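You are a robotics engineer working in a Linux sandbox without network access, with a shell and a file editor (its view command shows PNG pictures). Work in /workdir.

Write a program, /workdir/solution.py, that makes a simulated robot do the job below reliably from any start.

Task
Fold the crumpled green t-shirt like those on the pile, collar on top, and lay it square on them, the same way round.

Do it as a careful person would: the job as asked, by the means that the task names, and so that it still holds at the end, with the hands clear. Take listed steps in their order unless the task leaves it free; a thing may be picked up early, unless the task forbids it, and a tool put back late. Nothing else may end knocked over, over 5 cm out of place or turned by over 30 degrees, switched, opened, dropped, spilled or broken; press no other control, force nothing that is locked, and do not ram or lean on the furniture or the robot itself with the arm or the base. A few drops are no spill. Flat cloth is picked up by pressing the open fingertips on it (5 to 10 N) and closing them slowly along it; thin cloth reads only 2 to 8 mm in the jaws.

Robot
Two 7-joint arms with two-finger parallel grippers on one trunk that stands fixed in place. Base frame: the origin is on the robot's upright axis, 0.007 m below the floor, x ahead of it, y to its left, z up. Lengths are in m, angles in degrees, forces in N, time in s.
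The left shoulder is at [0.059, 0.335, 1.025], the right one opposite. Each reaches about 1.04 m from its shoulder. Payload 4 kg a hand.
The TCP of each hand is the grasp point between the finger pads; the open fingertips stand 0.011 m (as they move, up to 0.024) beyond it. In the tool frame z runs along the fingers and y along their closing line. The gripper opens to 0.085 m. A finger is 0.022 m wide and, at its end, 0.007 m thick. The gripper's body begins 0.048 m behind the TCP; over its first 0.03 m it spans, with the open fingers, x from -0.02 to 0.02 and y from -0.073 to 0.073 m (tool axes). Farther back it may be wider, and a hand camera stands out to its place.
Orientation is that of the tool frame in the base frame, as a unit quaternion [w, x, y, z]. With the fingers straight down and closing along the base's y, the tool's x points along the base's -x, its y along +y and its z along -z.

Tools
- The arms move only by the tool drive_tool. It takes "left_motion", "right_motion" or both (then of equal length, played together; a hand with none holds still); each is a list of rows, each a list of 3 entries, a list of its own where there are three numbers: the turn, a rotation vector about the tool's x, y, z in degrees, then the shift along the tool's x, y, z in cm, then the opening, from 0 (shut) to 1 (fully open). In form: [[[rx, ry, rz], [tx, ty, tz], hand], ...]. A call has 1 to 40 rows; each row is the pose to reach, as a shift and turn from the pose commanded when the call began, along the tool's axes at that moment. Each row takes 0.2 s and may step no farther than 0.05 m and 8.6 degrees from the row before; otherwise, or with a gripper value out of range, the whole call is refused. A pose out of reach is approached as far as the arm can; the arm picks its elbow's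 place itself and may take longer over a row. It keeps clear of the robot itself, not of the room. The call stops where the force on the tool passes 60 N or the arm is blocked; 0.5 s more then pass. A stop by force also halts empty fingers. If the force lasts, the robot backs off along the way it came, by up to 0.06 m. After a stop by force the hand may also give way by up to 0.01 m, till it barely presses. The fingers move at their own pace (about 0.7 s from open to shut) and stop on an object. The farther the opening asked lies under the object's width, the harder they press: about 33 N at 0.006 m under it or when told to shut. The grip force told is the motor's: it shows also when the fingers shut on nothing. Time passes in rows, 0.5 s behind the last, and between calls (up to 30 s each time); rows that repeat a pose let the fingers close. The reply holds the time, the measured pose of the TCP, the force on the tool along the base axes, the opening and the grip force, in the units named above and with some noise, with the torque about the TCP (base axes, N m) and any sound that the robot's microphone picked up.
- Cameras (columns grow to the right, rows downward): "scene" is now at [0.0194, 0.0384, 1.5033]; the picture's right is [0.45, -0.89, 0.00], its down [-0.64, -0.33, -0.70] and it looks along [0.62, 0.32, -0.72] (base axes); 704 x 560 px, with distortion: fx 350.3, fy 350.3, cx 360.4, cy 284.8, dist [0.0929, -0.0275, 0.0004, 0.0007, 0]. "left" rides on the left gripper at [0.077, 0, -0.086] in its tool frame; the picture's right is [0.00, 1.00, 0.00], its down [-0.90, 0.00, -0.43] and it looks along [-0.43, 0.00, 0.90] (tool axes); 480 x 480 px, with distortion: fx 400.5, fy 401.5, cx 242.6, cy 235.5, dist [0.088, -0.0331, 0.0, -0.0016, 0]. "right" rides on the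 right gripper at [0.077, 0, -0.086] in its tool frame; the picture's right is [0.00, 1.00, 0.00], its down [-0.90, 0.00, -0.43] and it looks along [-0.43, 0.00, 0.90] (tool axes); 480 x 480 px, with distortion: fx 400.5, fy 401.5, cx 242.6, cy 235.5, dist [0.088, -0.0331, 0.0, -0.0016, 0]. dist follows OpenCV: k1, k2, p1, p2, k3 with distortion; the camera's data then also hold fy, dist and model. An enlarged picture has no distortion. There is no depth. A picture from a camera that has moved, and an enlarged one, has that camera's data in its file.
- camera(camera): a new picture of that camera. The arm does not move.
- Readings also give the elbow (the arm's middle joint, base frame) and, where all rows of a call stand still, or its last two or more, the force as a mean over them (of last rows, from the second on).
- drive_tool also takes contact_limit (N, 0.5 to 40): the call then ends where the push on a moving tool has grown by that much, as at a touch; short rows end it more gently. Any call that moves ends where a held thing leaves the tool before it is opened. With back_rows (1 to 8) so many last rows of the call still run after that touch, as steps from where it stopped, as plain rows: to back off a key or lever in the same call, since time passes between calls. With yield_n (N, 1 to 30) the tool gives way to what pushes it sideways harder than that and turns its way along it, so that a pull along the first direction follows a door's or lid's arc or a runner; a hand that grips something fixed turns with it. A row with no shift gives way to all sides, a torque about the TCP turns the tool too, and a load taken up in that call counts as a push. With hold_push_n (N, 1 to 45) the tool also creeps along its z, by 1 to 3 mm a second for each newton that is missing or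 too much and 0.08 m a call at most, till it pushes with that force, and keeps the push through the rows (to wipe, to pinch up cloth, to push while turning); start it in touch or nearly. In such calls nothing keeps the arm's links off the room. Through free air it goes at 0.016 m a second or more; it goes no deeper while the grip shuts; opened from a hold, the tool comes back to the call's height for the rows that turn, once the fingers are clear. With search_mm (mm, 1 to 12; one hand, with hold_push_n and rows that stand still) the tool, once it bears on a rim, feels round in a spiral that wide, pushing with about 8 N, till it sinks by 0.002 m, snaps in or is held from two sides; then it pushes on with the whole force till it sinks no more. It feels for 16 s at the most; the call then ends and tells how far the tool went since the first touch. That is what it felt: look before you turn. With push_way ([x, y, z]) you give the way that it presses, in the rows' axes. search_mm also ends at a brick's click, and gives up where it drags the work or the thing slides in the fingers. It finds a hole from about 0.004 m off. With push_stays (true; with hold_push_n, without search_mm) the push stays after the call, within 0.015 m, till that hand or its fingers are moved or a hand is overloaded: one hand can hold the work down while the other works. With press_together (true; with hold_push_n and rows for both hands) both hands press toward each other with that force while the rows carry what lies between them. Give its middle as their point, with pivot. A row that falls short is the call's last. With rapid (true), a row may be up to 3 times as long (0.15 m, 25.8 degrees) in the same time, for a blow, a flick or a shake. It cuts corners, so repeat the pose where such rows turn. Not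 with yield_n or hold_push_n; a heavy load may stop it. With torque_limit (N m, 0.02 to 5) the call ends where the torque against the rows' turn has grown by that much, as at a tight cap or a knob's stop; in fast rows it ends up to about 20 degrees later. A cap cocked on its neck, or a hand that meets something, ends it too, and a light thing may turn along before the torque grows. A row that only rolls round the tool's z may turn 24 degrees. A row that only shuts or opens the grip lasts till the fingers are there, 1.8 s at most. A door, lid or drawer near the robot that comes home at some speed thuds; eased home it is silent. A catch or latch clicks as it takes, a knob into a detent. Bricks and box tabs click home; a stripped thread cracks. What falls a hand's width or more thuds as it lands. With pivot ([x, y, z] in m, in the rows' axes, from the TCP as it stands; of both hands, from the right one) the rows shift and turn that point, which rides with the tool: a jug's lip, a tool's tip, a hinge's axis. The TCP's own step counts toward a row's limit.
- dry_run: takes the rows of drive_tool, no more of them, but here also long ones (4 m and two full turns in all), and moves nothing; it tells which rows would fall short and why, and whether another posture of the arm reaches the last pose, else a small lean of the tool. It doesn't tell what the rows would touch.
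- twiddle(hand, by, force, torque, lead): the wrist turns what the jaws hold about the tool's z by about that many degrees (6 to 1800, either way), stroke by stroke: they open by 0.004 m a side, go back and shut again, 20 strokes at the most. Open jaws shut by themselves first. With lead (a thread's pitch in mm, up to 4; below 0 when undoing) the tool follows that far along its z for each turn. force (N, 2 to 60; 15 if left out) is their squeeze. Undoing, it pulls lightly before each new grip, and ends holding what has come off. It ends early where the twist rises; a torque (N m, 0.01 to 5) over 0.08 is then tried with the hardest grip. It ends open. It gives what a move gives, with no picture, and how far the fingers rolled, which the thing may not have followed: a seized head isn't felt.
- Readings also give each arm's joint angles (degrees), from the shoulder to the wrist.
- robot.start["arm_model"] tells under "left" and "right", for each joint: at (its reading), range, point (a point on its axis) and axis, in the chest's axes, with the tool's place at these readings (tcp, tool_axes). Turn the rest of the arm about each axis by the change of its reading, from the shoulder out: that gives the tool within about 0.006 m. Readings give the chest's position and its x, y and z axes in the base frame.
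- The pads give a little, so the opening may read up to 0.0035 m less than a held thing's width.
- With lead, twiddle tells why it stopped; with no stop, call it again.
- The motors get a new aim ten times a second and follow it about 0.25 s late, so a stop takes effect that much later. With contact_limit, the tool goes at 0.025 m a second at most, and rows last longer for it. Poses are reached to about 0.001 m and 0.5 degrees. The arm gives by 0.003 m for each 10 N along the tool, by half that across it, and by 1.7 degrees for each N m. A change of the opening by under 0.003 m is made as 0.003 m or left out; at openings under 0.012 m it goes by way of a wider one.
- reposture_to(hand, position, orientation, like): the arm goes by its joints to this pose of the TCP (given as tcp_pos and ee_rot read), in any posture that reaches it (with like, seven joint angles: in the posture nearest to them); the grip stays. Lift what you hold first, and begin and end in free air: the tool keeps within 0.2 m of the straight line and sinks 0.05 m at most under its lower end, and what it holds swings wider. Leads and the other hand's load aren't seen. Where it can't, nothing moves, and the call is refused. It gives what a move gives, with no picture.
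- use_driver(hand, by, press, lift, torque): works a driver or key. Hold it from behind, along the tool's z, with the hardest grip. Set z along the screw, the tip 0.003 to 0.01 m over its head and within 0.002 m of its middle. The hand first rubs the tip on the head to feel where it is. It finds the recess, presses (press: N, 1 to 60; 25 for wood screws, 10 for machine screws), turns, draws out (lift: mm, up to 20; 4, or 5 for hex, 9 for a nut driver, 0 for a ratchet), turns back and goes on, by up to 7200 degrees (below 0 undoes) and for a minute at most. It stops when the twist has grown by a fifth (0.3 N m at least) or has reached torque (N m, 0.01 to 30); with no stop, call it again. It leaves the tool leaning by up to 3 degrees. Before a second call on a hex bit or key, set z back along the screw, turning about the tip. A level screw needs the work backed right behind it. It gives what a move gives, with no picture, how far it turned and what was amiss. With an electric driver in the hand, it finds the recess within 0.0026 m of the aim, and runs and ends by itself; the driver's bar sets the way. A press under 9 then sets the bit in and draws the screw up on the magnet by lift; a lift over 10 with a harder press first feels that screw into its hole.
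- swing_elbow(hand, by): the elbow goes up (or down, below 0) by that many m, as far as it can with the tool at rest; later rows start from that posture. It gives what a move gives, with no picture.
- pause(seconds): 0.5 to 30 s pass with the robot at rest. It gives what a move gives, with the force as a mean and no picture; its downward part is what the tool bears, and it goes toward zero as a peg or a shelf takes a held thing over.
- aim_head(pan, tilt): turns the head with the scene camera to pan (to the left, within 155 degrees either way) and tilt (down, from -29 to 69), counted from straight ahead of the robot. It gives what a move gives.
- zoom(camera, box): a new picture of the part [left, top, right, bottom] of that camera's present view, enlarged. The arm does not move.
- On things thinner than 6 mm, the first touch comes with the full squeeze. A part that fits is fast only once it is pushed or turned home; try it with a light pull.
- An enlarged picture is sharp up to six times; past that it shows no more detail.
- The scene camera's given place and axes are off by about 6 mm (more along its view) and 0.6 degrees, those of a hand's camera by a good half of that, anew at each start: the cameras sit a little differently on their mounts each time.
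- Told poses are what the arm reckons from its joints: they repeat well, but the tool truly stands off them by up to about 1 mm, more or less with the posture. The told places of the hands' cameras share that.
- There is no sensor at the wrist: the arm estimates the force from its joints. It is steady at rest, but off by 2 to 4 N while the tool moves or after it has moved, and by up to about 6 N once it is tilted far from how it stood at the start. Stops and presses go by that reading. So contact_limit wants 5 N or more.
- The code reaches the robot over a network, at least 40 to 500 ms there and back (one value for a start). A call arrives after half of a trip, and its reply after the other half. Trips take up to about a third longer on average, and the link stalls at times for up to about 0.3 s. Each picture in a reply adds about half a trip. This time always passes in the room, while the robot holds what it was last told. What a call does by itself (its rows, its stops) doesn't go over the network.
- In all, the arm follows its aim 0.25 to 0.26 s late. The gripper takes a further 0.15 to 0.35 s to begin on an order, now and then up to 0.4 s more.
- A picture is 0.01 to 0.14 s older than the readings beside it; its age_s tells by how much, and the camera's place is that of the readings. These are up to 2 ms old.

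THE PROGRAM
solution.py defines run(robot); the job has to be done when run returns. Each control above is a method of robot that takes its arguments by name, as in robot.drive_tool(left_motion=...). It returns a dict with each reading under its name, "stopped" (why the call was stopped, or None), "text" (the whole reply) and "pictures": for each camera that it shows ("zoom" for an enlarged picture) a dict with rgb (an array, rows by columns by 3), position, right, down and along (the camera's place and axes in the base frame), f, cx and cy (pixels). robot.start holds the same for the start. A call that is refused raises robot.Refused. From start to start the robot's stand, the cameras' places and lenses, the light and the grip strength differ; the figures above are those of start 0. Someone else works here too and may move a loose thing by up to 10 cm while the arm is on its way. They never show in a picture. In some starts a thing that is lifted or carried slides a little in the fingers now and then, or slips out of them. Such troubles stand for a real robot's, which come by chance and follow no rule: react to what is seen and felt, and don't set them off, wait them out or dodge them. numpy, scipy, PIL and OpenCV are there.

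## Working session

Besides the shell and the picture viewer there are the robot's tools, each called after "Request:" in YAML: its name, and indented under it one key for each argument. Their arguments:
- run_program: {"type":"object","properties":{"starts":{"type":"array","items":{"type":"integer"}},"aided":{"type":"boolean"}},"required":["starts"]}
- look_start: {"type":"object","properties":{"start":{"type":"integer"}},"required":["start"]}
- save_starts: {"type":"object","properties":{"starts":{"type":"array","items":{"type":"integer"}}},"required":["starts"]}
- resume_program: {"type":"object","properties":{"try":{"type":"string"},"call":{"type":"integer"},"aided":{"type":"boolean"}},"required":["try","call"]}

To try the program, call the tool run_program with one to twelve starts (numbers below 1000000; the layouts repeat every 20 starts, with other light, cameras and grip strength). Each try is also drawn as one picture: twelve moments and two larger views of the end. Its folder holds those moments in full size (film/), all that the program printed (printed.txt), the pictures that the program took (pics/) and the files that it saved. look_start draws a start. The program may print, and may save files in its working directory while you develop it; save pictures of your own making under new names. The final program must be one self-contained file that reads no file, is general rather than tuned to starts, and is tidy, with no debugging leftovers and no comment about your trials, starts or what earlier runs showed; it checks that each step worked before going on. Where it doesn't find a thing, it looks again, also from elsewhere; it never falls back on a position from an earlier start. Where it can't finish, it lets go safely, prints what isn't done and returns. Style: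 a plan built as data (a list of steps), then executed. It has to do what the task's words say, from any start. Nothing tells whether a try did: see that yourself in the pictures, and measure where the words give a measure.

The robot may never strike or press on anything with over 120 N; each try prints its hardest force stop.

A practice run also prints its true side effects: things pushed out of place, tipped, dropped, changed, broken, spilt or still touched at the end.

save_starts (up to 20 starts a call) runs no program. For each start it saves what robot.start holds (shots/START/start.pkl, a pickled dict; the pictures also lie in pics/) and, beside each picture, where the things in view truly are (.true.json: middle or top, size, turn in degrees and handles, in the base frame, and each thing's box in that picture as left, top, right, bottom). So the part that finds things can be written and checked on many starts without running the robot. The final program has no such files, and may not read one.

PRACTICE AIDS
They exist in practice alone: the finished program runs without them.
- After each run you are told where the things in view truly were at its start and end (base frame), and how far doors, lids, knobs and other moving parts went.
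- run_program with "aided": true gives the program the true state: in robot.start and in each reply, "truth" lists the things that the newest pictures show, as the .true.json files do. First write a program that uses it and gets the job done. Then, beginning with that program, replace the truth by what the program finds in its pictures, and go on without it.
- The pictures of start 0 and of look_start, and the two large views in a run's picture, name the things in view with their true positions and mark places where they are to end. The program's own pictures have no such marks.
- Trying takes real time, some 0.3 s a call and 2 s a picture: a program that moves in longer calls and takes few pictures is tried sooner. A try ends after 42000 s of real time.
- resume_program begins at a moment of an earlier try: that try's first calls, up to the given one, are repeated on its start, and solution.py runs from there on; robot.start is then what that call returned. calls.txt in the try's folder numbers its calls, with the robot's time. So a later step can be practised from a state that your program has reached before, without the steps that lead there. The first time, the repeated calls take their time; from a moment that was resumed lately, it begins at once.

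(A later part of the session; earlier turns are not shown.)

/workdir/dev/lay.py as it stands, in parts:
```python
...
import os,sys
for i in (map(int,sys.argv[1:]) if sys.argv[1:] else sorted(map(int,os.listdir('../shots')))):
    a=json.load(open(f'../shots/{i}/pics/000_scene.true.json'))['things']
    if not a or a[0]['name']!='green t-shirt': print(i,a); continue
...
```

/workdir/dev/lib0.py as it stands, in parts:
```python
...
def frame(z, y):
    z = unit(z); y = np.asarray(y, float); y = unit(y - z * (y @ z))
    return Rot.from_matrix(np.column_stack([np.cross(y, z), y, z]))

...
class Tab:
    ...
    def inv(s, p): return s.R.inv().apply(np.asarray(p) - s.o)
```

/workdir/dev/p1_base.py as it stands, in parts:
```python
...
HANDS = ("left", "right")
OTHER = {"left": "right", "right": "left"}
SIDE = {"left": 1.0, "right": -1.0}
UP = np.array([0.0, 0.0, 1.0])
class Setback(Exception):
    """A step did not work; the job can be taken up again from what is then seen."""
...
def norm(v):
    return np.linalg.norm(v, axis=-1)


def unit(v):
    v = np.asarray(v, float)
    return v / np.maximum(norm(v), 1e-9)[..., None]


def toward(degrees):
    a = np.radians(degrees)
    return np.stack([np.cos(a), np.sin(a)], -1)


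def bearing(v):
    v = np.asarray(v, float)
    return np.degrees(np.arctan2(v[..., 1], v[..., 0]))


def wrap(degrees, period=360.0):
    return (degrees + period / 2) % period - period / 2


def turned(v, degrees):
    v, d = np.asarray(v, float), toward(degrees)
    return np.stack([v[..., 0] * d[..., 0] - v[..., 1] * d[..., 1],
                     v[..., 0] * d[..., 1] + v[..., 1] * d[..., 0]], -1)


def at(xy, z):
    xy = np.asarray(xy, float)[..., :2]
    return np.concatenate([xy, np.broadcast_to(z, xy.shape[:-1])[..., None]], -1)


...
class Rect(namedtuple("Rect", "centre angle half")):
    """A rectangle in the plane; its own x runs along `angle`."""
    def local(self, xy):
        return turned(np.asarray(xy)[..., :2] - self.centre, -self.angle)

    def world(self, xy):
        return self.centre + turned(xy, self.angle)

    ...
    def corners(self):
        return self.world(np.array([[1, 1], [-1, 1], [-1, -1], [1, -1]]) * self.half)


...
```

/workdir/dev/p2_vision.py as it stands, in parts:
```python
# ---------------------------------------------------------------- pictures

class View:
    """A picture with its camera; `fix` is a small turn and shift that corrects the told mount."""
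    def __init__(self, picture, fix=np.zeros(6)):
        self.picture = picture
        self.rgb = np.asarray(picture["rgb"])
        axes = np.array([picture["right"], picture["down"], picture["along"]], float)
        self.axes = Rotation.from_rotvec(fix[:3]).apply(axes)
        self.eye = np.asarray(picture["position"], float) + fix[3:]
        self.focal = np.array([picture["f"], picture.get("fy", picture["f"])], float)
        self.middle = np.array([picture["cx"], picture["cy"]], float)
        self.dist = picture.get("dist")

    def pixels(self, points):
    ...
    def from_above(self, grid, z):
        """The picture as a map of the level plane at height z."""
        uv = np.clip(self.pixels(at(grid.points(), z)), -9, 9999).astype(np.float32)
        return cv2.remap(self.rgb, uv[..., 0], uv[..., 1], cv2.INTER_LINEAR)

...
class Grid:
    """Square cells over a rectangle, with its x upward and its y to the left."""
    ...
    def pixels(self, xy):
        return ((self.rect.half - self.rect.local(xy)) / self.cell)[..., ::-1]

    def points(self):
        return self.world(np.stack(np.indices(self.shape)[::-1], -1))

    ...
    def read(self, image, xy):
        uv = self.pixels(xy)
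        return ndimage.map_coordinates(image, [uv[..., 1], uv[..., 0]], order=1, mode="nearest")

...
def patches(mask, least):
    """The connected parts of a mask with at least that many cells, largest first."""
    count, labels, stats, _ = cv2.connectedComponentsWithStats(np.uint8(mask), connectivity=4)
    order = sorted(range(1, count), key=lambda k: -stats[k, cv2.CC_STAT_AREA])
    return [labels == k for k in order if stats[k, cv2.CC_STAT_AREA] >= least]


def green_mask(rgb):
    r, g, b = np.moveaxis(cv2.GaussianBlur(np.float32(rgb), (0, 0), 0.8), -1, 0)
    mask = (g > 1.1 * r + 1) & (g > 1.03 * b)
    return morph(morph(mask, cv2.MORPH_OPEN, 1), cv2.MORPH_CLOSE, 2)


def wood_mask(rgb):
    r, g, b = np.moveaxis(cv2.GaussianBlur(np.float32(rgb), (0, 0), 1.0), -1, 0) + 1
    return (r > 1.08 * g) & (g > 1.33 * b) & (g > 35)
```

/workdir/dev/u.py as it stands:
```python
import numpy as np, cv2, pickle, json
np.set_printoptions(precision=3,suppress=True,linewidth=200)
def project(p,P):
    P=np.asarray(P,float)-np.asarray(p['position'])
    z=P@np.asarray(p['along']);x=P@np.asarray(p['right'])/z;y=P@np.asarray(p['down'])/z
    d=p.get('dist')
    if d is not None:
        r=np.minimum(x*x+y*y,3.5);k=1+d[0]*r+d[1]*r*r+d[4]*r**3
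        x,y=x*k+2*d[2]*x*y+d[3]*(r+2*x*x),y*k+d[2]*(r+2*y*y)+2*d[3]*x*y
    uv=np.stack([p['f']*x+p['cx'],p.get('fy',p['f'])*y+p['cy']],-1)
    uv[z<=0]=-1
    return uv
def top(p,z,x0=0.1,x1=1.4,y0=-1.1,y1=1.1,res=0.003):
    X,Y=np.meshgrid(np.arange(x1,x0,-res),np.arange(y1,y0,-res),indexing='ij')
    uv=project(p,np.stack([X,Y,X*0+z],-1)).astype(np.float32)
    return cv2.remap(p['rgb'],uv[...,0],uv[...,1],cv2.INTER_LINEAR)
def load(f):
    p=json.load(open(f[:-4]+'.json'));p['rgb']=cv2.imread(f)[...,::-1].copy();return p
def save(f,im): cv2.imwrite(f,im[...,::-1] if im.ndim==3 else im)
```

View /workdir/pics/t.png

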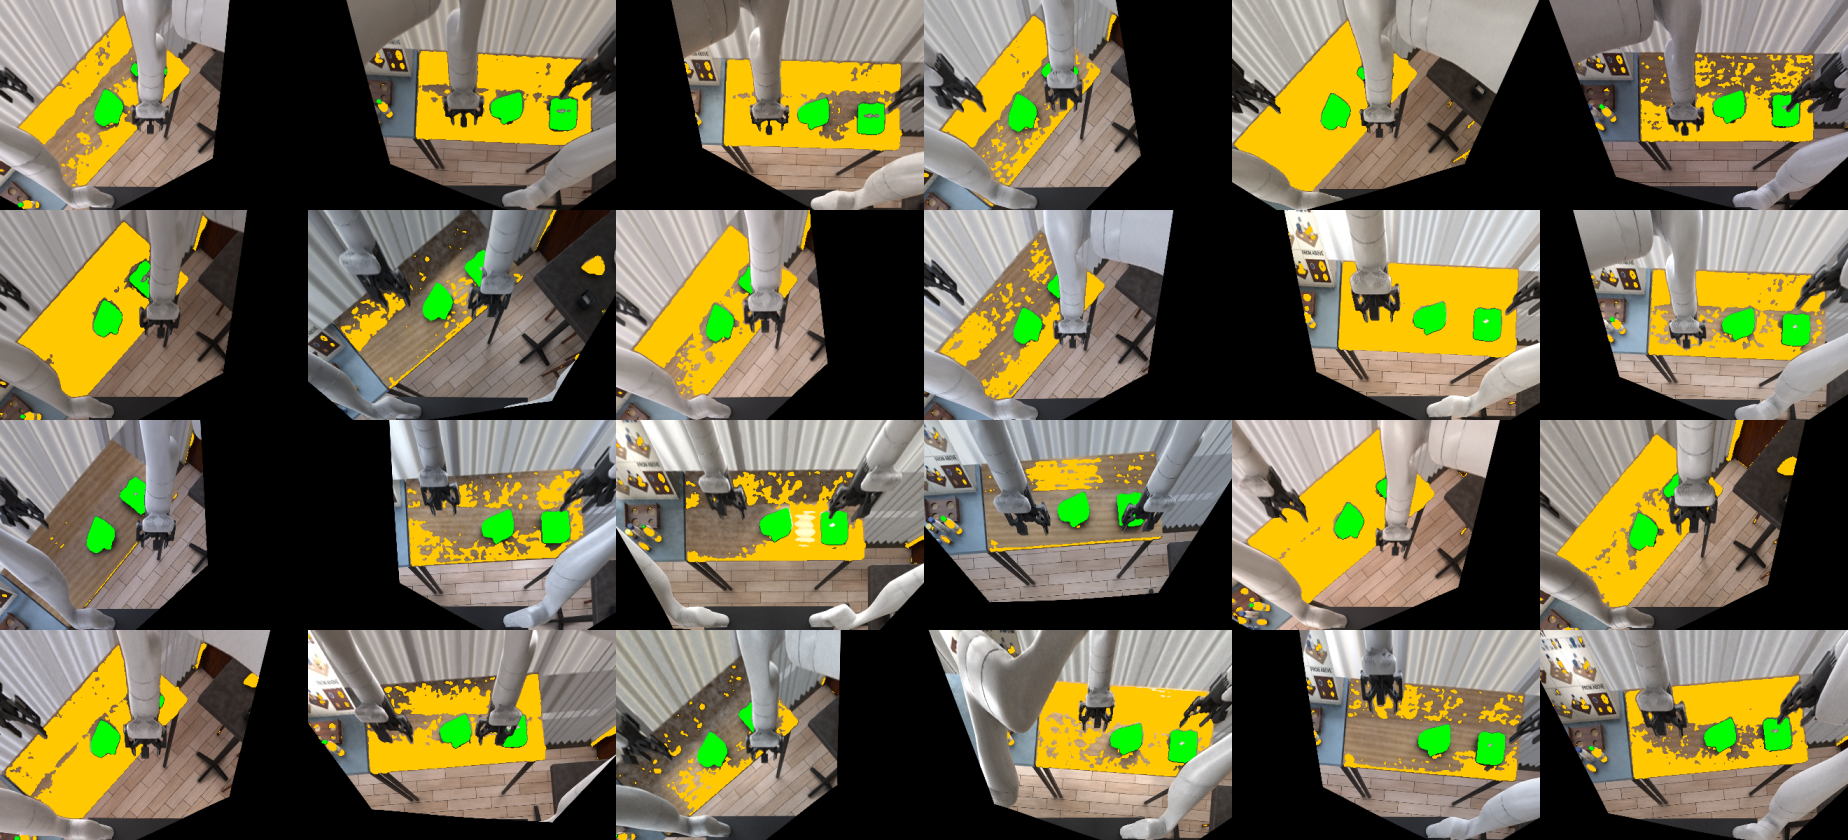

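```bash
cd /workdir/dev; python3 - <<'E'
s=open('p2_vision.py').read()
s=s[:s.index('def wood_mask')]+'''def find_table(view, z, inside):
    """The rectangle of wood around a point: the one that gathers most of the wood's yellowness."""
    grid = Grid(Rect(inside, 0.0, np.array([1.0, 1.0])), 0.008)
    image = view.from_above(grid, z)
    _, g, b = np.moveaxis(cv2.GaussianBlur(np.float32(image), (0, 0), 0.8), -1, 0) + 8
    yellow, seen = np.log(g / b), image.any(-1)
    cloth = ndimage.binary_fill_holes(green_mask(image))
    near = (norm(grid.points() - inside) < 0.22) & ~cloth
    wood, room = np.median(yellow[near]), np.percentile(yellow[seen], 35)
    score = np.clip((yellow - room) / (wood - room) - 0.5, -0.3, 0.3)
    score = np.float32(np.where(cloth, 0.2, np.where(seen, score, -0.1)))
    size = score.shape[0]

    def best_box(angle):
        turn = cv2.getRotationMatrix2D((size / 2, size / 2), -angle, 1.0)
        total = cv2.integral(cv2.warpAffine(score, turn, (size, size), borderValue=-0.1))
        mid = size // 2
        top, bottom, left, right = mid - 20, mid + 20, mid - 20, mid + 20
        for _ in range(3):
            across = total[bottom] - total[top]
            left, right = np.argmin(across[:mid]), mid + np.argmax(across[mid:])
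            along = total[:, right] - total[:, left]
            top, bottom = np.argmin(along[:mid]), mid + np.argmax(along[mid:])
        high, low = (size / 2 + 0.5 - np.array([[top, left], [bottom, right]])) * grid.cell
        box = Rect(inside + turned((high + low) / 2, angle), angle, (high - low) / 2)
        return along[bottom] - along[top], box

    table = max((best_box(a) for a in np.arange(-25.0, 65.0)), key=lambda found: found[0])[1]
    rim = np.sign(table.local(view.eye)) * (np.abs(table.local(view.eye)) > table.half) * 0.008
    return Rect(table.world(-rim), table.angle, table.half - np.abs(rim))


'''
open('p2_vision.py','w').write(s)
E
cat > t1.py <<'E'
exec(open('p1_base.py').read()+open('p2_vision.py').read())
import u,pickle,json,os,time
exec(open('lib0.py').read().split('UP = ')[1].split('\n',1)[1].replace('Rot.','Rotation.'))
for i in sorted(map(int,os.listdir('../shots')))[:30]:
    s=pickle.load(open(f'../shots/{i}/start.pkl','rb'))
    T=Tab(json.load(open(f'../shots/{i}/pics/000_scene.true.json'))['things'][0])
    t0=time.time();t=find_table(View(s['pictures']['scene']),T.o[2],T.o[:2])
    c=T.inv(at(t.corners(),0))
    print(i,round(t.angle-np.degrees(T.ang),1),c.min(0)[:2],c.max(0)[:2],round(time.time()-t0,2))
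E
python3 t1.py
cat > p3_arms.py <<'E'
# ---------------------------------------------------------------- arms

ARM_AXIS = {"left": np.array([0.06, 0.33]), "right": np.array([0.06, -0.33])}
SHOULDER_Z = 1.025
UPPER_ARM, FOREARM, WRIST_TO_TIP, ARM_OFFSET = 0.4208, 0.3143, 0.3335, 0.0245
TIP_BEYOND_TCP = 0.024
FULL_GAP = 0.085
WRIST_NEAR, WRIST_FAR, WRIST_BEND = 0.29, 0.718, 108.0

# tip: the end of the shut fingers. heading: where the camera's side points. lean: the way and
# the angle by which the fingers point off the vertical. gap: the opening in m.
Pose = namedtuple("Pose", "tip heading lean gap")


def finger_axis(lean):
    angle = np.radians(norm(lean))
    return at(unit(lean) * np.sin(angle)[..., None], -np.cos(angle))


def tool_turn(pose):
    return (Rotation.from_rotvec([pose.lean[1], -pose.lean[0], 0.0], degrees=True)
            * Rotation.from_euler("xz", [180.0, pose.heading], degrees=True))


def azimuth(hand, xy):
    """The direction of the arm's plane when its hand is over xy."""
    out = np.asarray(xy)[..., :2] - ARM_AXIS[hand]
    return bearing(out) + np.degrees(np.arcsin(ARM_OFFSET / np.maximum(norm(out), 0.1)))


def arm_shape(hand, tip, lean):
    """Elbow and wrist with the elbow up, the wrist's distance from the shoulder and its bend."""
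    axis = finger_axis(lean)
    wrist = tip - WRIST_TO_TIP * axis
    shoulder = at(ARM_AXIS[hand], SHOULDER_Z)
    out = wrist - shoulder
    span = norm(out)
    rise = np.arccos(np.clip((UPPER_ARM ** 2 + span ** 2 - FOREARM ** 2) / (2 * UPPER_ARM * span), -1, 1))
    slope = np.arctan2(out[..., 2], norm(out[..., :2])) + rise
    elbow = shoulder + UPPER_ARM * at(unit(out[..., :2]) * np.cos(slope)[..., None], np.sin(slope))
    bend = np.degrees(np.arccos(np.clip(np.sum(unit(wrist - elbow) * axis, -1), -1, 1)))
    return elbow, wrist, span, bend


def strain(hand, tip, lean, far=WRIST_FAR):
    """By how many m a pose lies outside what the arm does with ease."""
    _, _, span, bend = arm_shape(hand, tip, lean)
    return (np.maximum(span - far, 0) + np.maximum(WRIST_NEAR - span, 0)
            + 0.004 * np.maximum(bend - WRIST_BEND, 0))


def within_reach(hand, pose, far=WRIST_FAR):
    """The pose with the least added lean that lets the arm reach it."""
    if strain(hand, pose.tip, pose.lean, far) == 0:
        return pose
    extra = np.arange(-60.0, 105.0, 0.5)
    leans = pose.lean + extra[:, None] * toward(azimuth(hand, pose.tip))
    return pose._replace(lean=leans[np.argmin(strain(hand, pose.tip, leans, far) + 3e-4 * np.abs(extra))])


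def lean_needed(hand, xy, z):
    """The outward lean that reaching over xy at height z takes; 200 where it is out of reach."""
    radii, leans = np.arange(0.0, 1.2, 0.01), np.arange(0.0, 100.0, 2.0)
    tips = at(ARM_AXIS[hand] + radii[:, None, None] * toward(0.0), z)
    fine = strain(hand, tips, leans[:, None] * toward(0.0)) == 0
    least = np.where(fine.any(1) & (radii > 0.27), leans[fine.argmax(1)], 200.0)
    return np.interp(norm(np.asarray(xy)[..., :2] - ARM_AXIS[hand]), radii, least)


# Balls (x, y, z from the tip in the tool's axes, and radius) that cover gripper, cameras and wrist.
HAND_BALLS = np.array([[0, 0, -0.015, 0.02], [0, 0, -0.05, 0.03], [0, 0.025, -0.09, 0.035],
                       [0, -0.025, -0.09, 0.035], [0, 0, -0.14, 0.045], [0.077, 0, -0.115, 0.025],
                       [-0.05, 0, -0.13, 0.03], [0.055, 0.02, -0.185, 0.035], [0.055, -0.02, -0.185, 0.035],
                       [0, 0, -0.2, 0.042], [0, 0, -0.26, 0.045], [0, 0, -0.33, 0.06]])


def body_balls(hand, pose):
    elbow, wrist, _, _ = arm_shape(hand, pose.tip, pose.lean)
    links = np.vstack([np.linspace(at(ARM_AXIS[hand], SHOULDER_Z), elbow, 6), np.linspace(elbow, wrist, 6)])
    return (np.vstack([pose.tip + tool_turn(pose).apply(HAND_BALLS[:, :3]), links]),
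            np.r_[HAND_BALLS[:, 3], np.full(len(links), 0.065)])


def clearance(poses):
    """The free space between the two arms."""
    (a, ra), (b, rb) = (body_balls(hand, poses[hand]) for hand in HANDS)
    return float(np.min(norm(a[:, None] - b) - ra[:, None] - rb))


def between(hand, start, end, share, swing):
    """A pose on the way from one to another: straight, or swung round the arm's upright axis."""
    tip = start.tip + share * (end.tip - start.tip)
    if swing:
        a, b = start.tip[:2] - ARM_AXIS[hand], end.tip[:2] - ARM_AXIS[hand]
        angle, radius = bearing(a) + share * (bearing(b) - bearing(a)), norm(a) + share * (norm(b) - norm(a))
        tip = at(ARM_AXIS[hand] + radius * toward(angle), tip[2])
    first, last = (azimuth(hand, p.tip) + wrap(p.heading - azimuth(hand, p.tip)) for p in (start, end))
    lean = sum(weight * turned(p.lean, azimuth(hand, tip) - azimuth(hand, p.tip))
               for weight, p in ((1 - share, start), (share, end)))
    return Pose(tip, first + share * (last - first), lean, end.gap)


def shifted(pose, by, **changes):
    return pose._replace(tip=pose.tip + by, **changes)


class Arms:
    """Moves the hands through poses given in the base frame."""

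    def __init__(self, robot):
        self.robot = robot
        self.state = robot.start
        self.pose = {hand: self.measured(hand, FULL_GAP) for hand in HANDS}

    def call(self, control, **arguments):
        reply = getattr(self.robot, control)(**arguments)
        if "left_tcp_pos" in reply:
            self.state = reply
        return reply

    def tool(self, hand):
        w, x, y, z = self.state[hand + "_ee_rot"]
        return np.array(self.state[hand + "_tcp_pos"], float), Rotation.from_quat([x, y, z, w])

    def measured(self, hand, gap):
        tcp, turn = self.tool(hand)
        axis = turn.apply(UP)
        lean = unit(axis[:2]) * np.degrees(np.arccos(np.clip(-axis[2], -1, 1)))
        upright = Rotation.from_rotvec([lean[1], -lean[0], 0.0], degrees=True).inv() * turn
        return Pose(tcp + TIP_BEYOND_TCP * axis, float(bearing(upright.apply([1.0, 0, 0]))), lean, gap)

    def width(self, hand):
        return self.state[hand + "_width"]

    def force(self, hand):
        return np.array(self.state[hand + "_wrist_force"], float)

    def rows(self, legs, speed, swing, far):
        """Poses 0.2 s apart along legs, each leg a dict of the poses that it ends in."""
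        hands = [hand for hand in HANDS if any(hand in leg for leg in legs)]
        now, rows = {hand: self.pose[hand] for hand in hands}, []
        for leg in legs:
            goal = {hand: leg.get(hand, now[hand]) for hand in hands}
            pace = leg.get("speed", speed)

            def on_way(share):
                return {hand: within_reach(hand, between(hand, now[hand], goal[hand], share, swing), far)
                        for hand in hands}

            shares = np.linspace(0, 1, 13)
            marks = [on_way(share) for share in shares]
            effort = np.zeros(len(shares) - 1) + 1e-6
            for hand in hands:
                turns = Rotation.concatenate([tool_turn(mark[hand]) for mark in marks])
                angles = np.degrees((turns[:-1].inv() * turns[1:]).magnitude())
                steps = norm(np.diff([mark[hand].tip for mark in marks], axis=0))
                effort = np.maximum.reduce([effort, steps / (0.2 * pace), angles / max(6.5, 28 * pace)])
            run = np.r_[0, np.cumsum(effort)]
            count = max(int(np.ceil(run[-1])), leg.get("rows", 1))
            rows += [on_way(share) for share in np.interp(np.linspace(0, run[-1], count + 1)[1:], run, shares)]
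            now = goal
        return rows

    def least_clearance(self, rows):
        return min(clearance({**self.pose, **row}) for row in rows[::-2])

    def move(self, *legs, speed=0.22, swing=False, far=WRIST_FAR, **options):
        """Runs the legs; tells whether a touch that was asked for ended them."""
        rows = self.rows(legs, speed, swing, far)
        if self.least_clearance(rows) < min(0.005, clearance(self.pose) - 0.005):
            raise Setback("the arms would be in each other's way")
        for first in range(0, len(rows), 40):
            part, motions, rapid = rows[first:first + 40], {}, False
            for hand in part[0]:
                tcp, turn = self.tool(hand)
                turns = Rotation.concatenate([turn] + [tool_turn(row[hand]) for row in part])
                places = np.vstack([tcp, [row[hand].tip for row in part] - TIP_BEYOND_TCP * turns[1:].apply(UP)])
                rapid |= bool(norm(np.diff(places, axis=0)).max() > 0.0495
                              or np.degrees((turns[:-1].inv() * turns[1:]).magnitude()).max() > 8.4)
                motions[hand + "_motion"] = [
                    [spin.tolist(), shift.tolist(), float(row[hand].gap / FULL_GAP)] for spin, shift, row in
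                    zip((turn.inv() * turns[1:]).as_rotvec(degrees=True), 100 * turn.inv().apply(places[1:] - tcp), part)]
            stopped = self.call("drive_tool", **motions, **options, **({"rapid": True} if rapid else {}))["stopped"]
            for hand, pose in part[-1].items():
                reached = self.measured(hand, pose.gap)
                astray = np.degrees((tool_turn(pose).inv() * tool_turn(reached)).magnitude())
                self.pose[hand] = reached if stopped or norm(reached.tip - pose.tip) > 0.008 or astray > 3 else pose
            if stopped and "contact_limit" not in options:
                raise Setback("a move was stopped: " + stopped)
            if stopped:
                return True
        return False

    def park_pose(self, hand):
        tip = at(ARM_AXIS[hand] + 0.4 * toward(62.0 * SIDE[hand]), 1.03)
        return Pose(tip, float(azimuth(hand, tip)), np.zeros(2), 0.05)

    def straighten(self, hand):
        """Parks an arm with the elbow up and the wrist in the middle of its range."""
        pose = self.park_pose(hand)
        x, y, z, w = (float(v) for v in tool_turn(pose).as_quat())
        self.call("reposture_to", hand=hand, position=(pose.tip + TIP_BEYOND_TCP * UP).tolist(),
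                  orientation=[w, x, y, z], like=[-SIDE[hand] * pose.heading, 13, 0, 90, 0, 77, 0])
        self.pose[hand] = self.measured(hand, self.pose[hand].gap)


E
```

```text
0 -0.7 [-0.218 -0.489] [0.418 0.518] 0.05
1 -0.6 [-0.203 -0.593] [0.427 0.662] 0.04
2 0.6 [-0.234 -0.622] [0.402 0.656] 0.04
3 0.2 [-0.206 -0.589] [0.43  0.446] 0.04
4 0.1 [-0.205 -0.428] [0.429 0.613] 0.04
5 -0.4 [-0.2   -0.591] [0.425 0.669] 0.04
6 0.4 [-0.2   -0.613] [0.424 0.535] 0.04
7 -0.3 [-0.206 -0.374] [0.415 0.653] 0.04
8 0.9 [-0.212 -0.607] [0.421 0.522] 0.04
9 -0.7 [-0.21  -0.465] [0.411 0.551] 0.05
10 0.5 [-0.209 -0.606] [0.409 0.647] 0.04
11 -0.2 [-0.23  -0.613] [0.382 0.637] 0.04
12 -1.1 [-0.231 -0.579] [0.395 0.384] 0.04
13 1.1 [-0.208 -0.616] [0.415 0.651] 0.04
14 0.5 [-0.21  -0.566] [0.417 0.664] 0.04
15 0.0 [-0.22 -0.5 ] [0.404 0.356] 0.04
16 0.6 [-0.21 -0.47] [0.409 0.576] 0.04
17 -0.5 [-0.208 -0.472] [0.417 0.502] 0.05
18 0.5 [-0.21  -0.446] [0.432 0.64 ] 0.04
19 -0.3 [-0.223 -0.606] [0.375 0.493] 0.05
20 1.3 [-0.209 -0.624] [0.426 0.573] 0.04
21 0.5 [-0.209 -0.606] [0.433 0.664] 0.05
22 -0.4 [-0.209 -0.591] [0.417 0.678] 0.04
23 -0.8 [-0.212 -0.594] [0.425 0.383] 0.04
27 1.6 [-0.209 -0.226] [0.346 0.478] 0.04
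34 -0.7 [-0.209 -0.417] [0.429 0.671] 0.04
36 0.7 [-0.219 -0.55 ] [0.418 0.649] 0.04
47 -0.2 [-0.206 -0.614] [0.423 0.661] 0.04
101 0.5 [-0.225 -0.598] [0.377 0.639] 0.04
102 -0.4 [-0.217 -0.591] [0.393 0.654] 0.04
```

```bash
cd /workdir/dev; python3 - <<'E'
s=open('p3_arms.py').read()
s=s.replace("UPPER_ARM, FOREARM, WRIST_TO_TIP, ARM_OFFSET = 0.4208, 0.3143, 0.3335, 0.0245","UPPER_ARM, FOREARM, WRIST_TO_TIP = 0.4208, 0.3143, 0.3335")
s=s.replace('''    out = np.asarray(xy)[..., :2] - ARM_AXIS[hand]
    return bearing(out) + np.degrees(np.arcsin(ARM_OFFSET / np.maximum(norm(out), 0.1)))''','''    return bearing(np.asarray(xy)[..., :2] - ARM_AXIS[hand])''')
open('p3_arms.py','w').write(s)
E
cat > dbg.py <<'E'

# ---- development logging
import time as _time, json as _json, pickle as _pickle, traceback as _tb
np.set_printoptions(precision=3, suppress=True, linewidth=220)
_logf = open("log.txt", "w")
def LOG(*a):
    print(*a, file=_logf, flush=True)
_call = Arms.call
_N = [0]; TRUTH = {}
def _logged(self, control, **k):
    t = _time.time(); c = self.state["clock"]
    r = _call(self, control, **k); _N[0] += 1
    hs = [h for h in HANDS if h + "_motion" in k or k.get("hand") == h]
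    n = len(k[hs[0] + "_motion"]) if control == "drive_tool" else 0
    opt = {a: b for a, b in k.items() if not a.endswith("_motion")} if control == "drive_tool" else ""
    LOG("#%d t=%.0f %s rows %d real %.0f sim %.1f %s %s" % (_N[0], self.state["clock"], control, n, _time.time() - t, self.state["clock"] - c, opt or "", (r.get("stopped") or "")[:70]))
    for h in hs:
        m = self.measured(h, 0)
        LOG("     ", h[0], m.tip, "hd %.0f ln %.0f" % (m.heading, norm(m.lean)), "w %.4f" % r[h + "_width"], "F", r[h + "_wrist_force"], "g", r[h + "_gripper_force"], "j", [round(j) for j in r[h + "_joint angles"]])
    for line in r.get("text", "").split("\n"):
        if line and not line.startswith(("clock", "left", "right", "chest", "head", "stopped", "pictures")): LOG("      >", line[:200])
    for x in r.get("truth") or []:
        if x["name"] == "green t-shirt":
            TRUTH["shirt"] = x; LOG("      truth", x["own_corners"], x["neck"], x["lies_open"], x["top_z"], {a: b for a, b in x.items() if a not in ("own_corners", "neck", "lies_open", "top_z", "name", "box", "centre")})
    return r
Arms.call = _logged
def SAVE(name, im):
    cv2.imwrite("d%03d_%s.jpg" % (_N[0], name), np.ascontiguousarray(im[..., ::-1]), [cv2.IMWRITE_JPEG_QUALITY, 92])
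def DUMP(name, obj):
    _pickle.dump(obj, open("k%03d_%s.pkl" % (_N[0], name), "wb"))
E
cat > e3.py <<'E'

def zoom_at(arms, wide, pts, margin):
    uv = wide.pixels(pts); lo, hi = uv.min(0) - margin, uv.max(0) + margin
    return arms.call("zoom", camera="scene", box=[int(v) for v in np.r_[np.maximum(lo, 0), np.minimum(hi, [704, 560])]])["pictures"]["zoom"]

def run(robot):
    arms = Arms(robot)
    for h in HANDS: arms.straighten(h)
    wide = View(arms.call("camera", camera="scene")["pictures"]["scene"])
    G = Grid(Rect(np.array([0.75, 0.0]), 0., np.array([.5, 1.0])), 0.004)
    blobs = patches(green_mask(wide.from_above(G, 0.75)), 500)
    cs = [G.points()[b].mean(0) for b in blobs[:2]]
    heap, pile = sorted(cs, key=lambda c: -c[1])
    table = find_table(wide, 0.75, heap); LOG(table, heap, pile)
    hl = table.local(heap)
    spots = {"left": table.world([-table.half[0] + .09, hl[1] + .33]), "right": table.world([-table.half[0] + .07, hl[1] - .15])}
    D = dict(wide=wide.picture, tips=[])
    D["pile"] = zoom_at(arms, wide, at(pile + .19 * toward(np.arange(0, 360, 30.)), .77), 0)
    poses = {h: within_reach(h, Pose(at(spots[h], 0.80), float(azimuth(h, spots[h])), np.zeros(2), 0.)) for h in HANDS}
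    arms.move({h: shifted(poses[h], .1 * UP) for h in HANDS}, poses, speed=0.45, swing=True)
    for h in HANDS:
        arms.move({h: shifted(arms.pose[h], -.1 * UP)}, speed=0.025, contact_limit=6)
        p = arms.pose[h]
        for d in (0.003, 0, -0.002, -0.004):
            arms.move({h: shifted(p, d * UP)})
        arms.move({h: shifted(p, .02 * UP)})
        m = arms.measured(h, 0); D["tips"].append((tuple(m), zoom_at(arms, wide, m.tip[None], 45)))
    # rolled
    arms.move({h: shifted(arms.pose[h], 0.01 * UP, heading=arms.pose[h].heading + 60 * SIDE[h]) for h in HANDS}, speed=0.45)
    for h in HANDS:
        m = arms.measured(h, 0); D["tips"].append((tuple(m), zoom_at(arms, wide, m.tip[None], 45)))
    # grip timing
    p = arms.pose["left"]
    arms.move({"left": p._replace(gap=0.04)})
    arms.move(*[{"left": shifted(p, 0.001 * UP * (i + 1), gap=g)} for i, g in enumerate([.03, .02, .01, 0])])
    arms.move({"left": shifted(p, 0.008 * UP, gap=0.04)})
    arms.move({h: shifted(arms.pose[h], .5 * UP, heading=float(azimuth(h, spots[h]))) for h in HANDS}, speed=0.3)
    h = min(HANDS, key=lambda h: norm(ARM_AXIS[h] - pile))
    q = pile + 0.04 * unit(ARM_AXIS[h] - pile)
    p = within_reach(h, Pose(at(q, 0.83), float(azimuth(h, q)), np.zeros(2), 0.))
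    arms.move({OTHER[h]: arms.park_pose(OTHER[h])}, speed=.45, swing=True)
    arms.move({h: shifted(p, .1 * UP)}, {h: p}, speed=.45, swing=True)
    arms.move({h: shifted(p, -.08 * UP)}, speed=0.025, contact_limit=5)
    arms.move({h: shifted(p, .1 * UP)}, {h: arms.park_pose(h)}, speed=.45, swing=True)
    DUMP("cal", D)
E
cat p1_base.py p2_vision.py p3_arms.py dbg.py e3.py > ../solution.py
```

```text
(no output)
```

Request:
run_program:
  starts: [0,1,2,3,5,7,10,12,13,14,15,16]
  aided: true

```text
start 0: the program ran to its end; ended at 62 s after 30 calls; force stops 0; side effects: none; picture: runs/006_start0/film.png
truly, at the start (base frame, m): green t-shirt middle [0.694, 0.309, 0.777], its own corners (two of the hem, then the upper outer ends) [[0.662, 0.291, 0.749], [0.626, 0.337, 0.749], [0.641, 0.298, 0.77], [0.717, 0.335, 0.749]], the middle of its top edge [0.67, 0.377, 0.75], 21% lying open
truly, at the end (base frame, m): green t-shirt middle [0.694, 0.309, 0.777], its own corners (two of the hem, then the upper outer ends) [[0.662, 0.291, 0.749], [0.626, 0.337, 0.749], [0.641, 0.298, 0.77], [0.717, 0.335, 0.749]], the middle of its top edge [0.67, 0.377, 0.75], 21% lying open; juice bottle middle [0.031, 0.833, 0.795], turned -42.0 degrees

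start 1: the program ran to its end; ended at 59 s after 30 calls; force stops 0; side effects: none; picture: runs/006_start1/film.png
truly, at the start (base frame, m): green t-shirt middle [0.694, -0.329, 0.768], its own corners (two of the hem, then the upper outer ends) [[0.66, -0.316, 0.74], [0.672, -0.258, 0.74], [0.651, -0.295, 0.762], [0.729, -0.33, 0.74]], the middle of its top edge [0.73, -0.267, 0.741], 21% lying open
truly, at the end (base frame, m): green t-shirt middle [0.694, -0.329, 0.768], its own corners (two of the hem, then the upper outer ends) [[0.66, -0.316, 0.74], [0.672, -0.258, 0.74], [0.651, -0.295, 0.762], [0.729, -0.33, 0.74]], the middle of its top edge [0.73, -0.267, 0.741], 21% lying open

start 2: the program ran to its end; ended at 66 s after 30 calls; force stops 0; side effects: none; picture: runs/006_start2/film.png
truly, at the start (base frame, m): green t-shirt middle [0.687, -0.322, 0.76], its own corners (two of the hem, then the upper outer ends) [[0.652, -0.309, 0.732], [0.664, -0.251, 0.732], [0.644, -0.288, 0.753], [0.721, -0.322, 0.732]], the middle of its top edge [0.723, -0.259, 0.733], 21% lying open
truly, at the end (base frame, m): green t-shirt middle [0.687, -0.322, 0.76], its own corners (two of the hem, then the upper outer ends) [[0.652, -0.309, 0.732], [0.664, -0.251, 0.732], [0.644, -0.288, 0.753], [0.721, -0.322, 0.732]], the middle of its top edge [0.723, -0.259, 0.733], 21% lying open

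start 3: the program ran to its end; ended at 63 s after 30 calls; force stops 0; side effects: none; picture: runs/006_start3/film.png
truly, at the start (base frame, m): green t-shirt middle [0.668, 0.363, 0.776], its own corners (two of the hem, then the upper outer ends) [[0.637, 0.343, 0.747], [0.598, 0.387, 0.748], [0.615, 0.349, 0.769], [0.689, 0.39, 0.747]], the middle of its top edge [0.64, 0.429, 0.748], 21% lying open
truly, at the end (base frame, m): green t-shirt middle [0.668, 0.363, 0.776], its own corners (two of the hem, then the upper outer ends) [[0.637, 0.343, 0.747], [0.598, 0.387, 0.748], [0.615, 0.349, 0.769], [0.689, 0.39, 0.747]], the middle of its top edge [0.64, 0.429, 0.748], 21% lying open; juice bottle middle [-0.023, 0.851, 0.794], turned -39.0 degrees

start 5: the program ran to its end; ended at 66 s after 30 calls; force stops 0; side effects: none; picture: runs/006_start5/film.png
truly, at the start (base frame, m): green t-shirt middle [0.711, -0.272, 0.763], its own corners (two of the hem, then the upper outer ends) [[0.676, -0.261, 0.734], [0.685, -0.203, 0.735], [0.667, -0.24, 0.756], [0.746, -0.272, 0.735]], the middle of its top edge [0.744, -0.208, 0.736], 21% lying open
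truly, at the end (base frame, m): green t-shirt middle [0.711, -0.272, 0.763], its own corners (two of the hem, then the upper outer ends) [[0.676, -0.261, 0.734], [0.685, -0.203, 0.735], [0.667, -0.24, 0.756], [0.746, -0.272, 0.735]], the middle of its top edge [0.744, -0.208, 0.736], 21% lying open

start 7: the program ran to its end; ended at 63 s after 30 calls; force stops 0; side effects: none; picture: runs/006_start7/film.png
truly, at the start (base frame, m): green t-shirt middle [0.804, 0.162, 0.762], its own corners (two of the hem, then the upper outer ends) [[0.77, 0.148, 0.734], [0.74, 0.199, 0.734], [0.75, 0.158, 0.755], [0.831, 0.184, 0.734]], the middle of its top edge [0.789, 0.232, 0.735], 21% lying open
truly, at the end (base frame, m): green t-shirt middle [0.804, 0.162, 0.762], its own corners (two of the hem, then the upper outer ends) [[0.77, 0.148, 0.734], [0.74, 0.199, 0.734], [0.75, 0.158, 0.755], [0.831, 0.184, 0.734]], the middle of its top edge [0.789, 0.232, 0.735], 21% lying open; juice bottle middle [0.214, 0.767, 0.78], turned -50.0 degrees

start 10: the program ran to its end; ended at 64 s after 30 calls; force stops 0; side effects: none; picture: runs/006_start10/film.png
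truly, at the start (base frame, m): green t-shirt middle [0.69, -0.316, 0.777], its own corners (two of the hem, then the upper outer ends) [[0.656, -0.303, 0.749], [0.668, -0.246, 0.749], [0.647, -0.282, 0.77], [0.724, -0.318, 0.749]], the middle of its top edge [0.726, -0.254, 0.75], 21% lying open; folded green t-shirt middle [0.655, -0.688, 0.779], turned -91.0 degrees; folded green t-shirt middle [0.665, -0.697, 0.757], turned -94.0 degrees
truly, at the end (base frame, m): green t-shirt middle [0.69, -0.316, 0.777], its own corners (two of the hem, then the upper outer ends) [[0.656, -0.303, 0.749], [0.668, -0.246, 0.749], [0.647, -0.282, 0.77], [0.724, -0.318, 0.749]], the middle of its top edge [0.726, -0.254, 0.75], 21% lying open

start 12: the program ran to its end; ended at 63 s after 30 calls; force stops 0; side effects: none; picture: runs/006_start12/film.png
truly, at the start (base frame, m): green t-shirt middle [0.673, 0.373, 0.774], its own corners (two of the hem, then the upper outer ends) [[0.642, 0.354, 0.746], [0.603, 0.398, 0.746], [0.62, 0.36, 0.767], [0.695, 0.4, 0.746]], the middle of its top edge [0.645, 0.44, 0.747], 21% lying open
truly, at the end (base frame, m): green t-shirt middle [0.673, 0.373, 0.774], its own corners (two of the hem, then the upper outer ends) [[0.642, 0.354, 0.746], [0.603, 0.398, 0.746], [0.62, 0.36, 0.767], [0.695, 0.4, 0.746]], the middle of its top edge [0.645, 0.44, 0.747], 21% lying open; juice bottle middle [-0.019, 0.859, 0.792], turned -39.0 degrees

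start 13: the program ran to its end; ended at 62 s after 30 calls; force stops 0; side effects: none; picture: runs/006_start13/film.png
truly, at the start (base frame, m): green t-shirt middle [0.707, -0.26, 0.773], its own corners (two of the hem, then the upper outer ends) [[0.671, -0.251, 0.744], [0.678, -0.192, 0.744], [0.661, -0.23, 0.766], [0.741, -0.259, 0.744]], the middle of its top edge [0.737, -0.195, 0.745], 21% lying open; folded green t-shirt middle [0.707, -0.634, 0.774], turned -86.0 degrees; folded green t-shirt middle [0.718, -0.641, 0.753], turned -89.0 degrees
truly, at the end (base frame, m): green t-shirt middle [0.707, -0.26, 0.773], its own corners (two of the hem, then the upper outer ends) [[0.671, -0.251, 0.744], [0.678, -0.192, 0.744], [0.661, -0.23, 0.766], [0.741, -0.259, 0.744]], the middle of its top edge [0.737, -0.195, 0.745], 21% lying open

start 14: the program ran to its end; ended at 57 s after 30 calls; force stops 0; side effects: none; picture: runs/006_start14/film.png
truly, at the start (base frame, m): green t-shirt middle [0.707, -0.069, 0.779], its own corners (two of the hem, then the upper outer ends) [[0.672, -0.058, 0.751], [0.681, 0.001, 0.751], [0.663, -0.037, 0.772], [0.742, -0.068, 0.751]], the middle of its top edge [0.74, -0.005, 0.752], 21% lying open; folded green t-shirt middle [0.692, -0.442, 0.781], turned -88.0 degrees; folded green t-shirt middle [0.702, -0.45, 0.759], turned -91.0 degrees
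truly, at the end (base frame, m): green t-shirt middle [0.707, -0.069, 0.779], its own corners (two of the hem, then the upper outer ends) [[0.672, -0.058, 0.751], [0.681, 0.001, 0.751], [0.663, -0.037, 0.772], [0.742, -0.068, 0.751]], the middle of its top edge [0.74, -0.005, 0.752], 21% lying open; pepper packet middle [0.085, -0.809, 0.805], turned -1.0 degrees; salt packet middle [0.08, -0.806, 0.801], turned 3.0 degrees; salt packet middle [0.086, -0.813, 0.793], turned 2.0 degrees; packet caddy middle [0.081, -0.81, 0.799], turned 0.0 degrees

start 15: the program ran to its end; ended at 60 s after 30 calls; force stops 0; side effects: none; picture: runs/006_start15/film.png
truly, at the start (base frame, m): green t-shirt middle [0.844, -0.001, 0.765], its own corners (two of the hem, then the upper outer ends) [[0.809, 0.008, 0.737], [0.814, 0.067, 0.737], [0.798, 0.028, 0.759], [0.879, 0.002, 0.737]], the middle of its top edge [0.873, 0.065, 0.738], 21% lying open
truly, at the end (base frame, m): green t-shirt middle [0.844, -0.001, 0.765], its own corners (two of the hem, then the upper outer ends) [[0.809, 0.008, 0.737], [0.814, 0.067, 0.737], [0.798, 0.028, 0.759], [0.879, 0.002, 0.737]], the middle of its top edge [0.873, 0.065, 0.738], 21% lying open; pepper packet middle [0.271, -0.779, 0.791], turned 2.0 degrees; salt packet middle [0.265, -0.776, 0.787], turned 7.0 degrees; pepper packet middle [0.265, -0.784, 0.783], turned 7.0 degrees; packet caddy middle [0.267, -0.78, 0.786], turned 4.0 degrees

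start 16: the program ran to its end; ended at 55 s after 30 calls; force stops 0; side effects: none; picture: runs/006_start16/film.png
truly, at the start (base frame, m): green t-shirt middle [0.744, 0.254, 0.773], its own corners (two of the hem, then the upper outer ends) [[0.71, 0.24, 0.745], [0.68, 0.291, 0.745], [0.69, 0.25, 0.767], [0.77, 0.276, 0.745]], the middle of its top edge [0.729, 0.324, 0.746], 21% lying open
truly, at the end (base frame, m): green t-shirt middle [0.744, 0.254, 0.773], its own corners (two of the hem, then the upper outer ends) [[0.71, 0.24, 0.745], [0.68, 0.291, 0.745], [0.69, 0.25, 0.767], [0.77, 0.276, 0.745]], the middle of its top edge [0.729, 0.324, 0.746], 21% lying open; egg rest middle [0.051, 0.864, 0.749], turned -50.0 degrees
```

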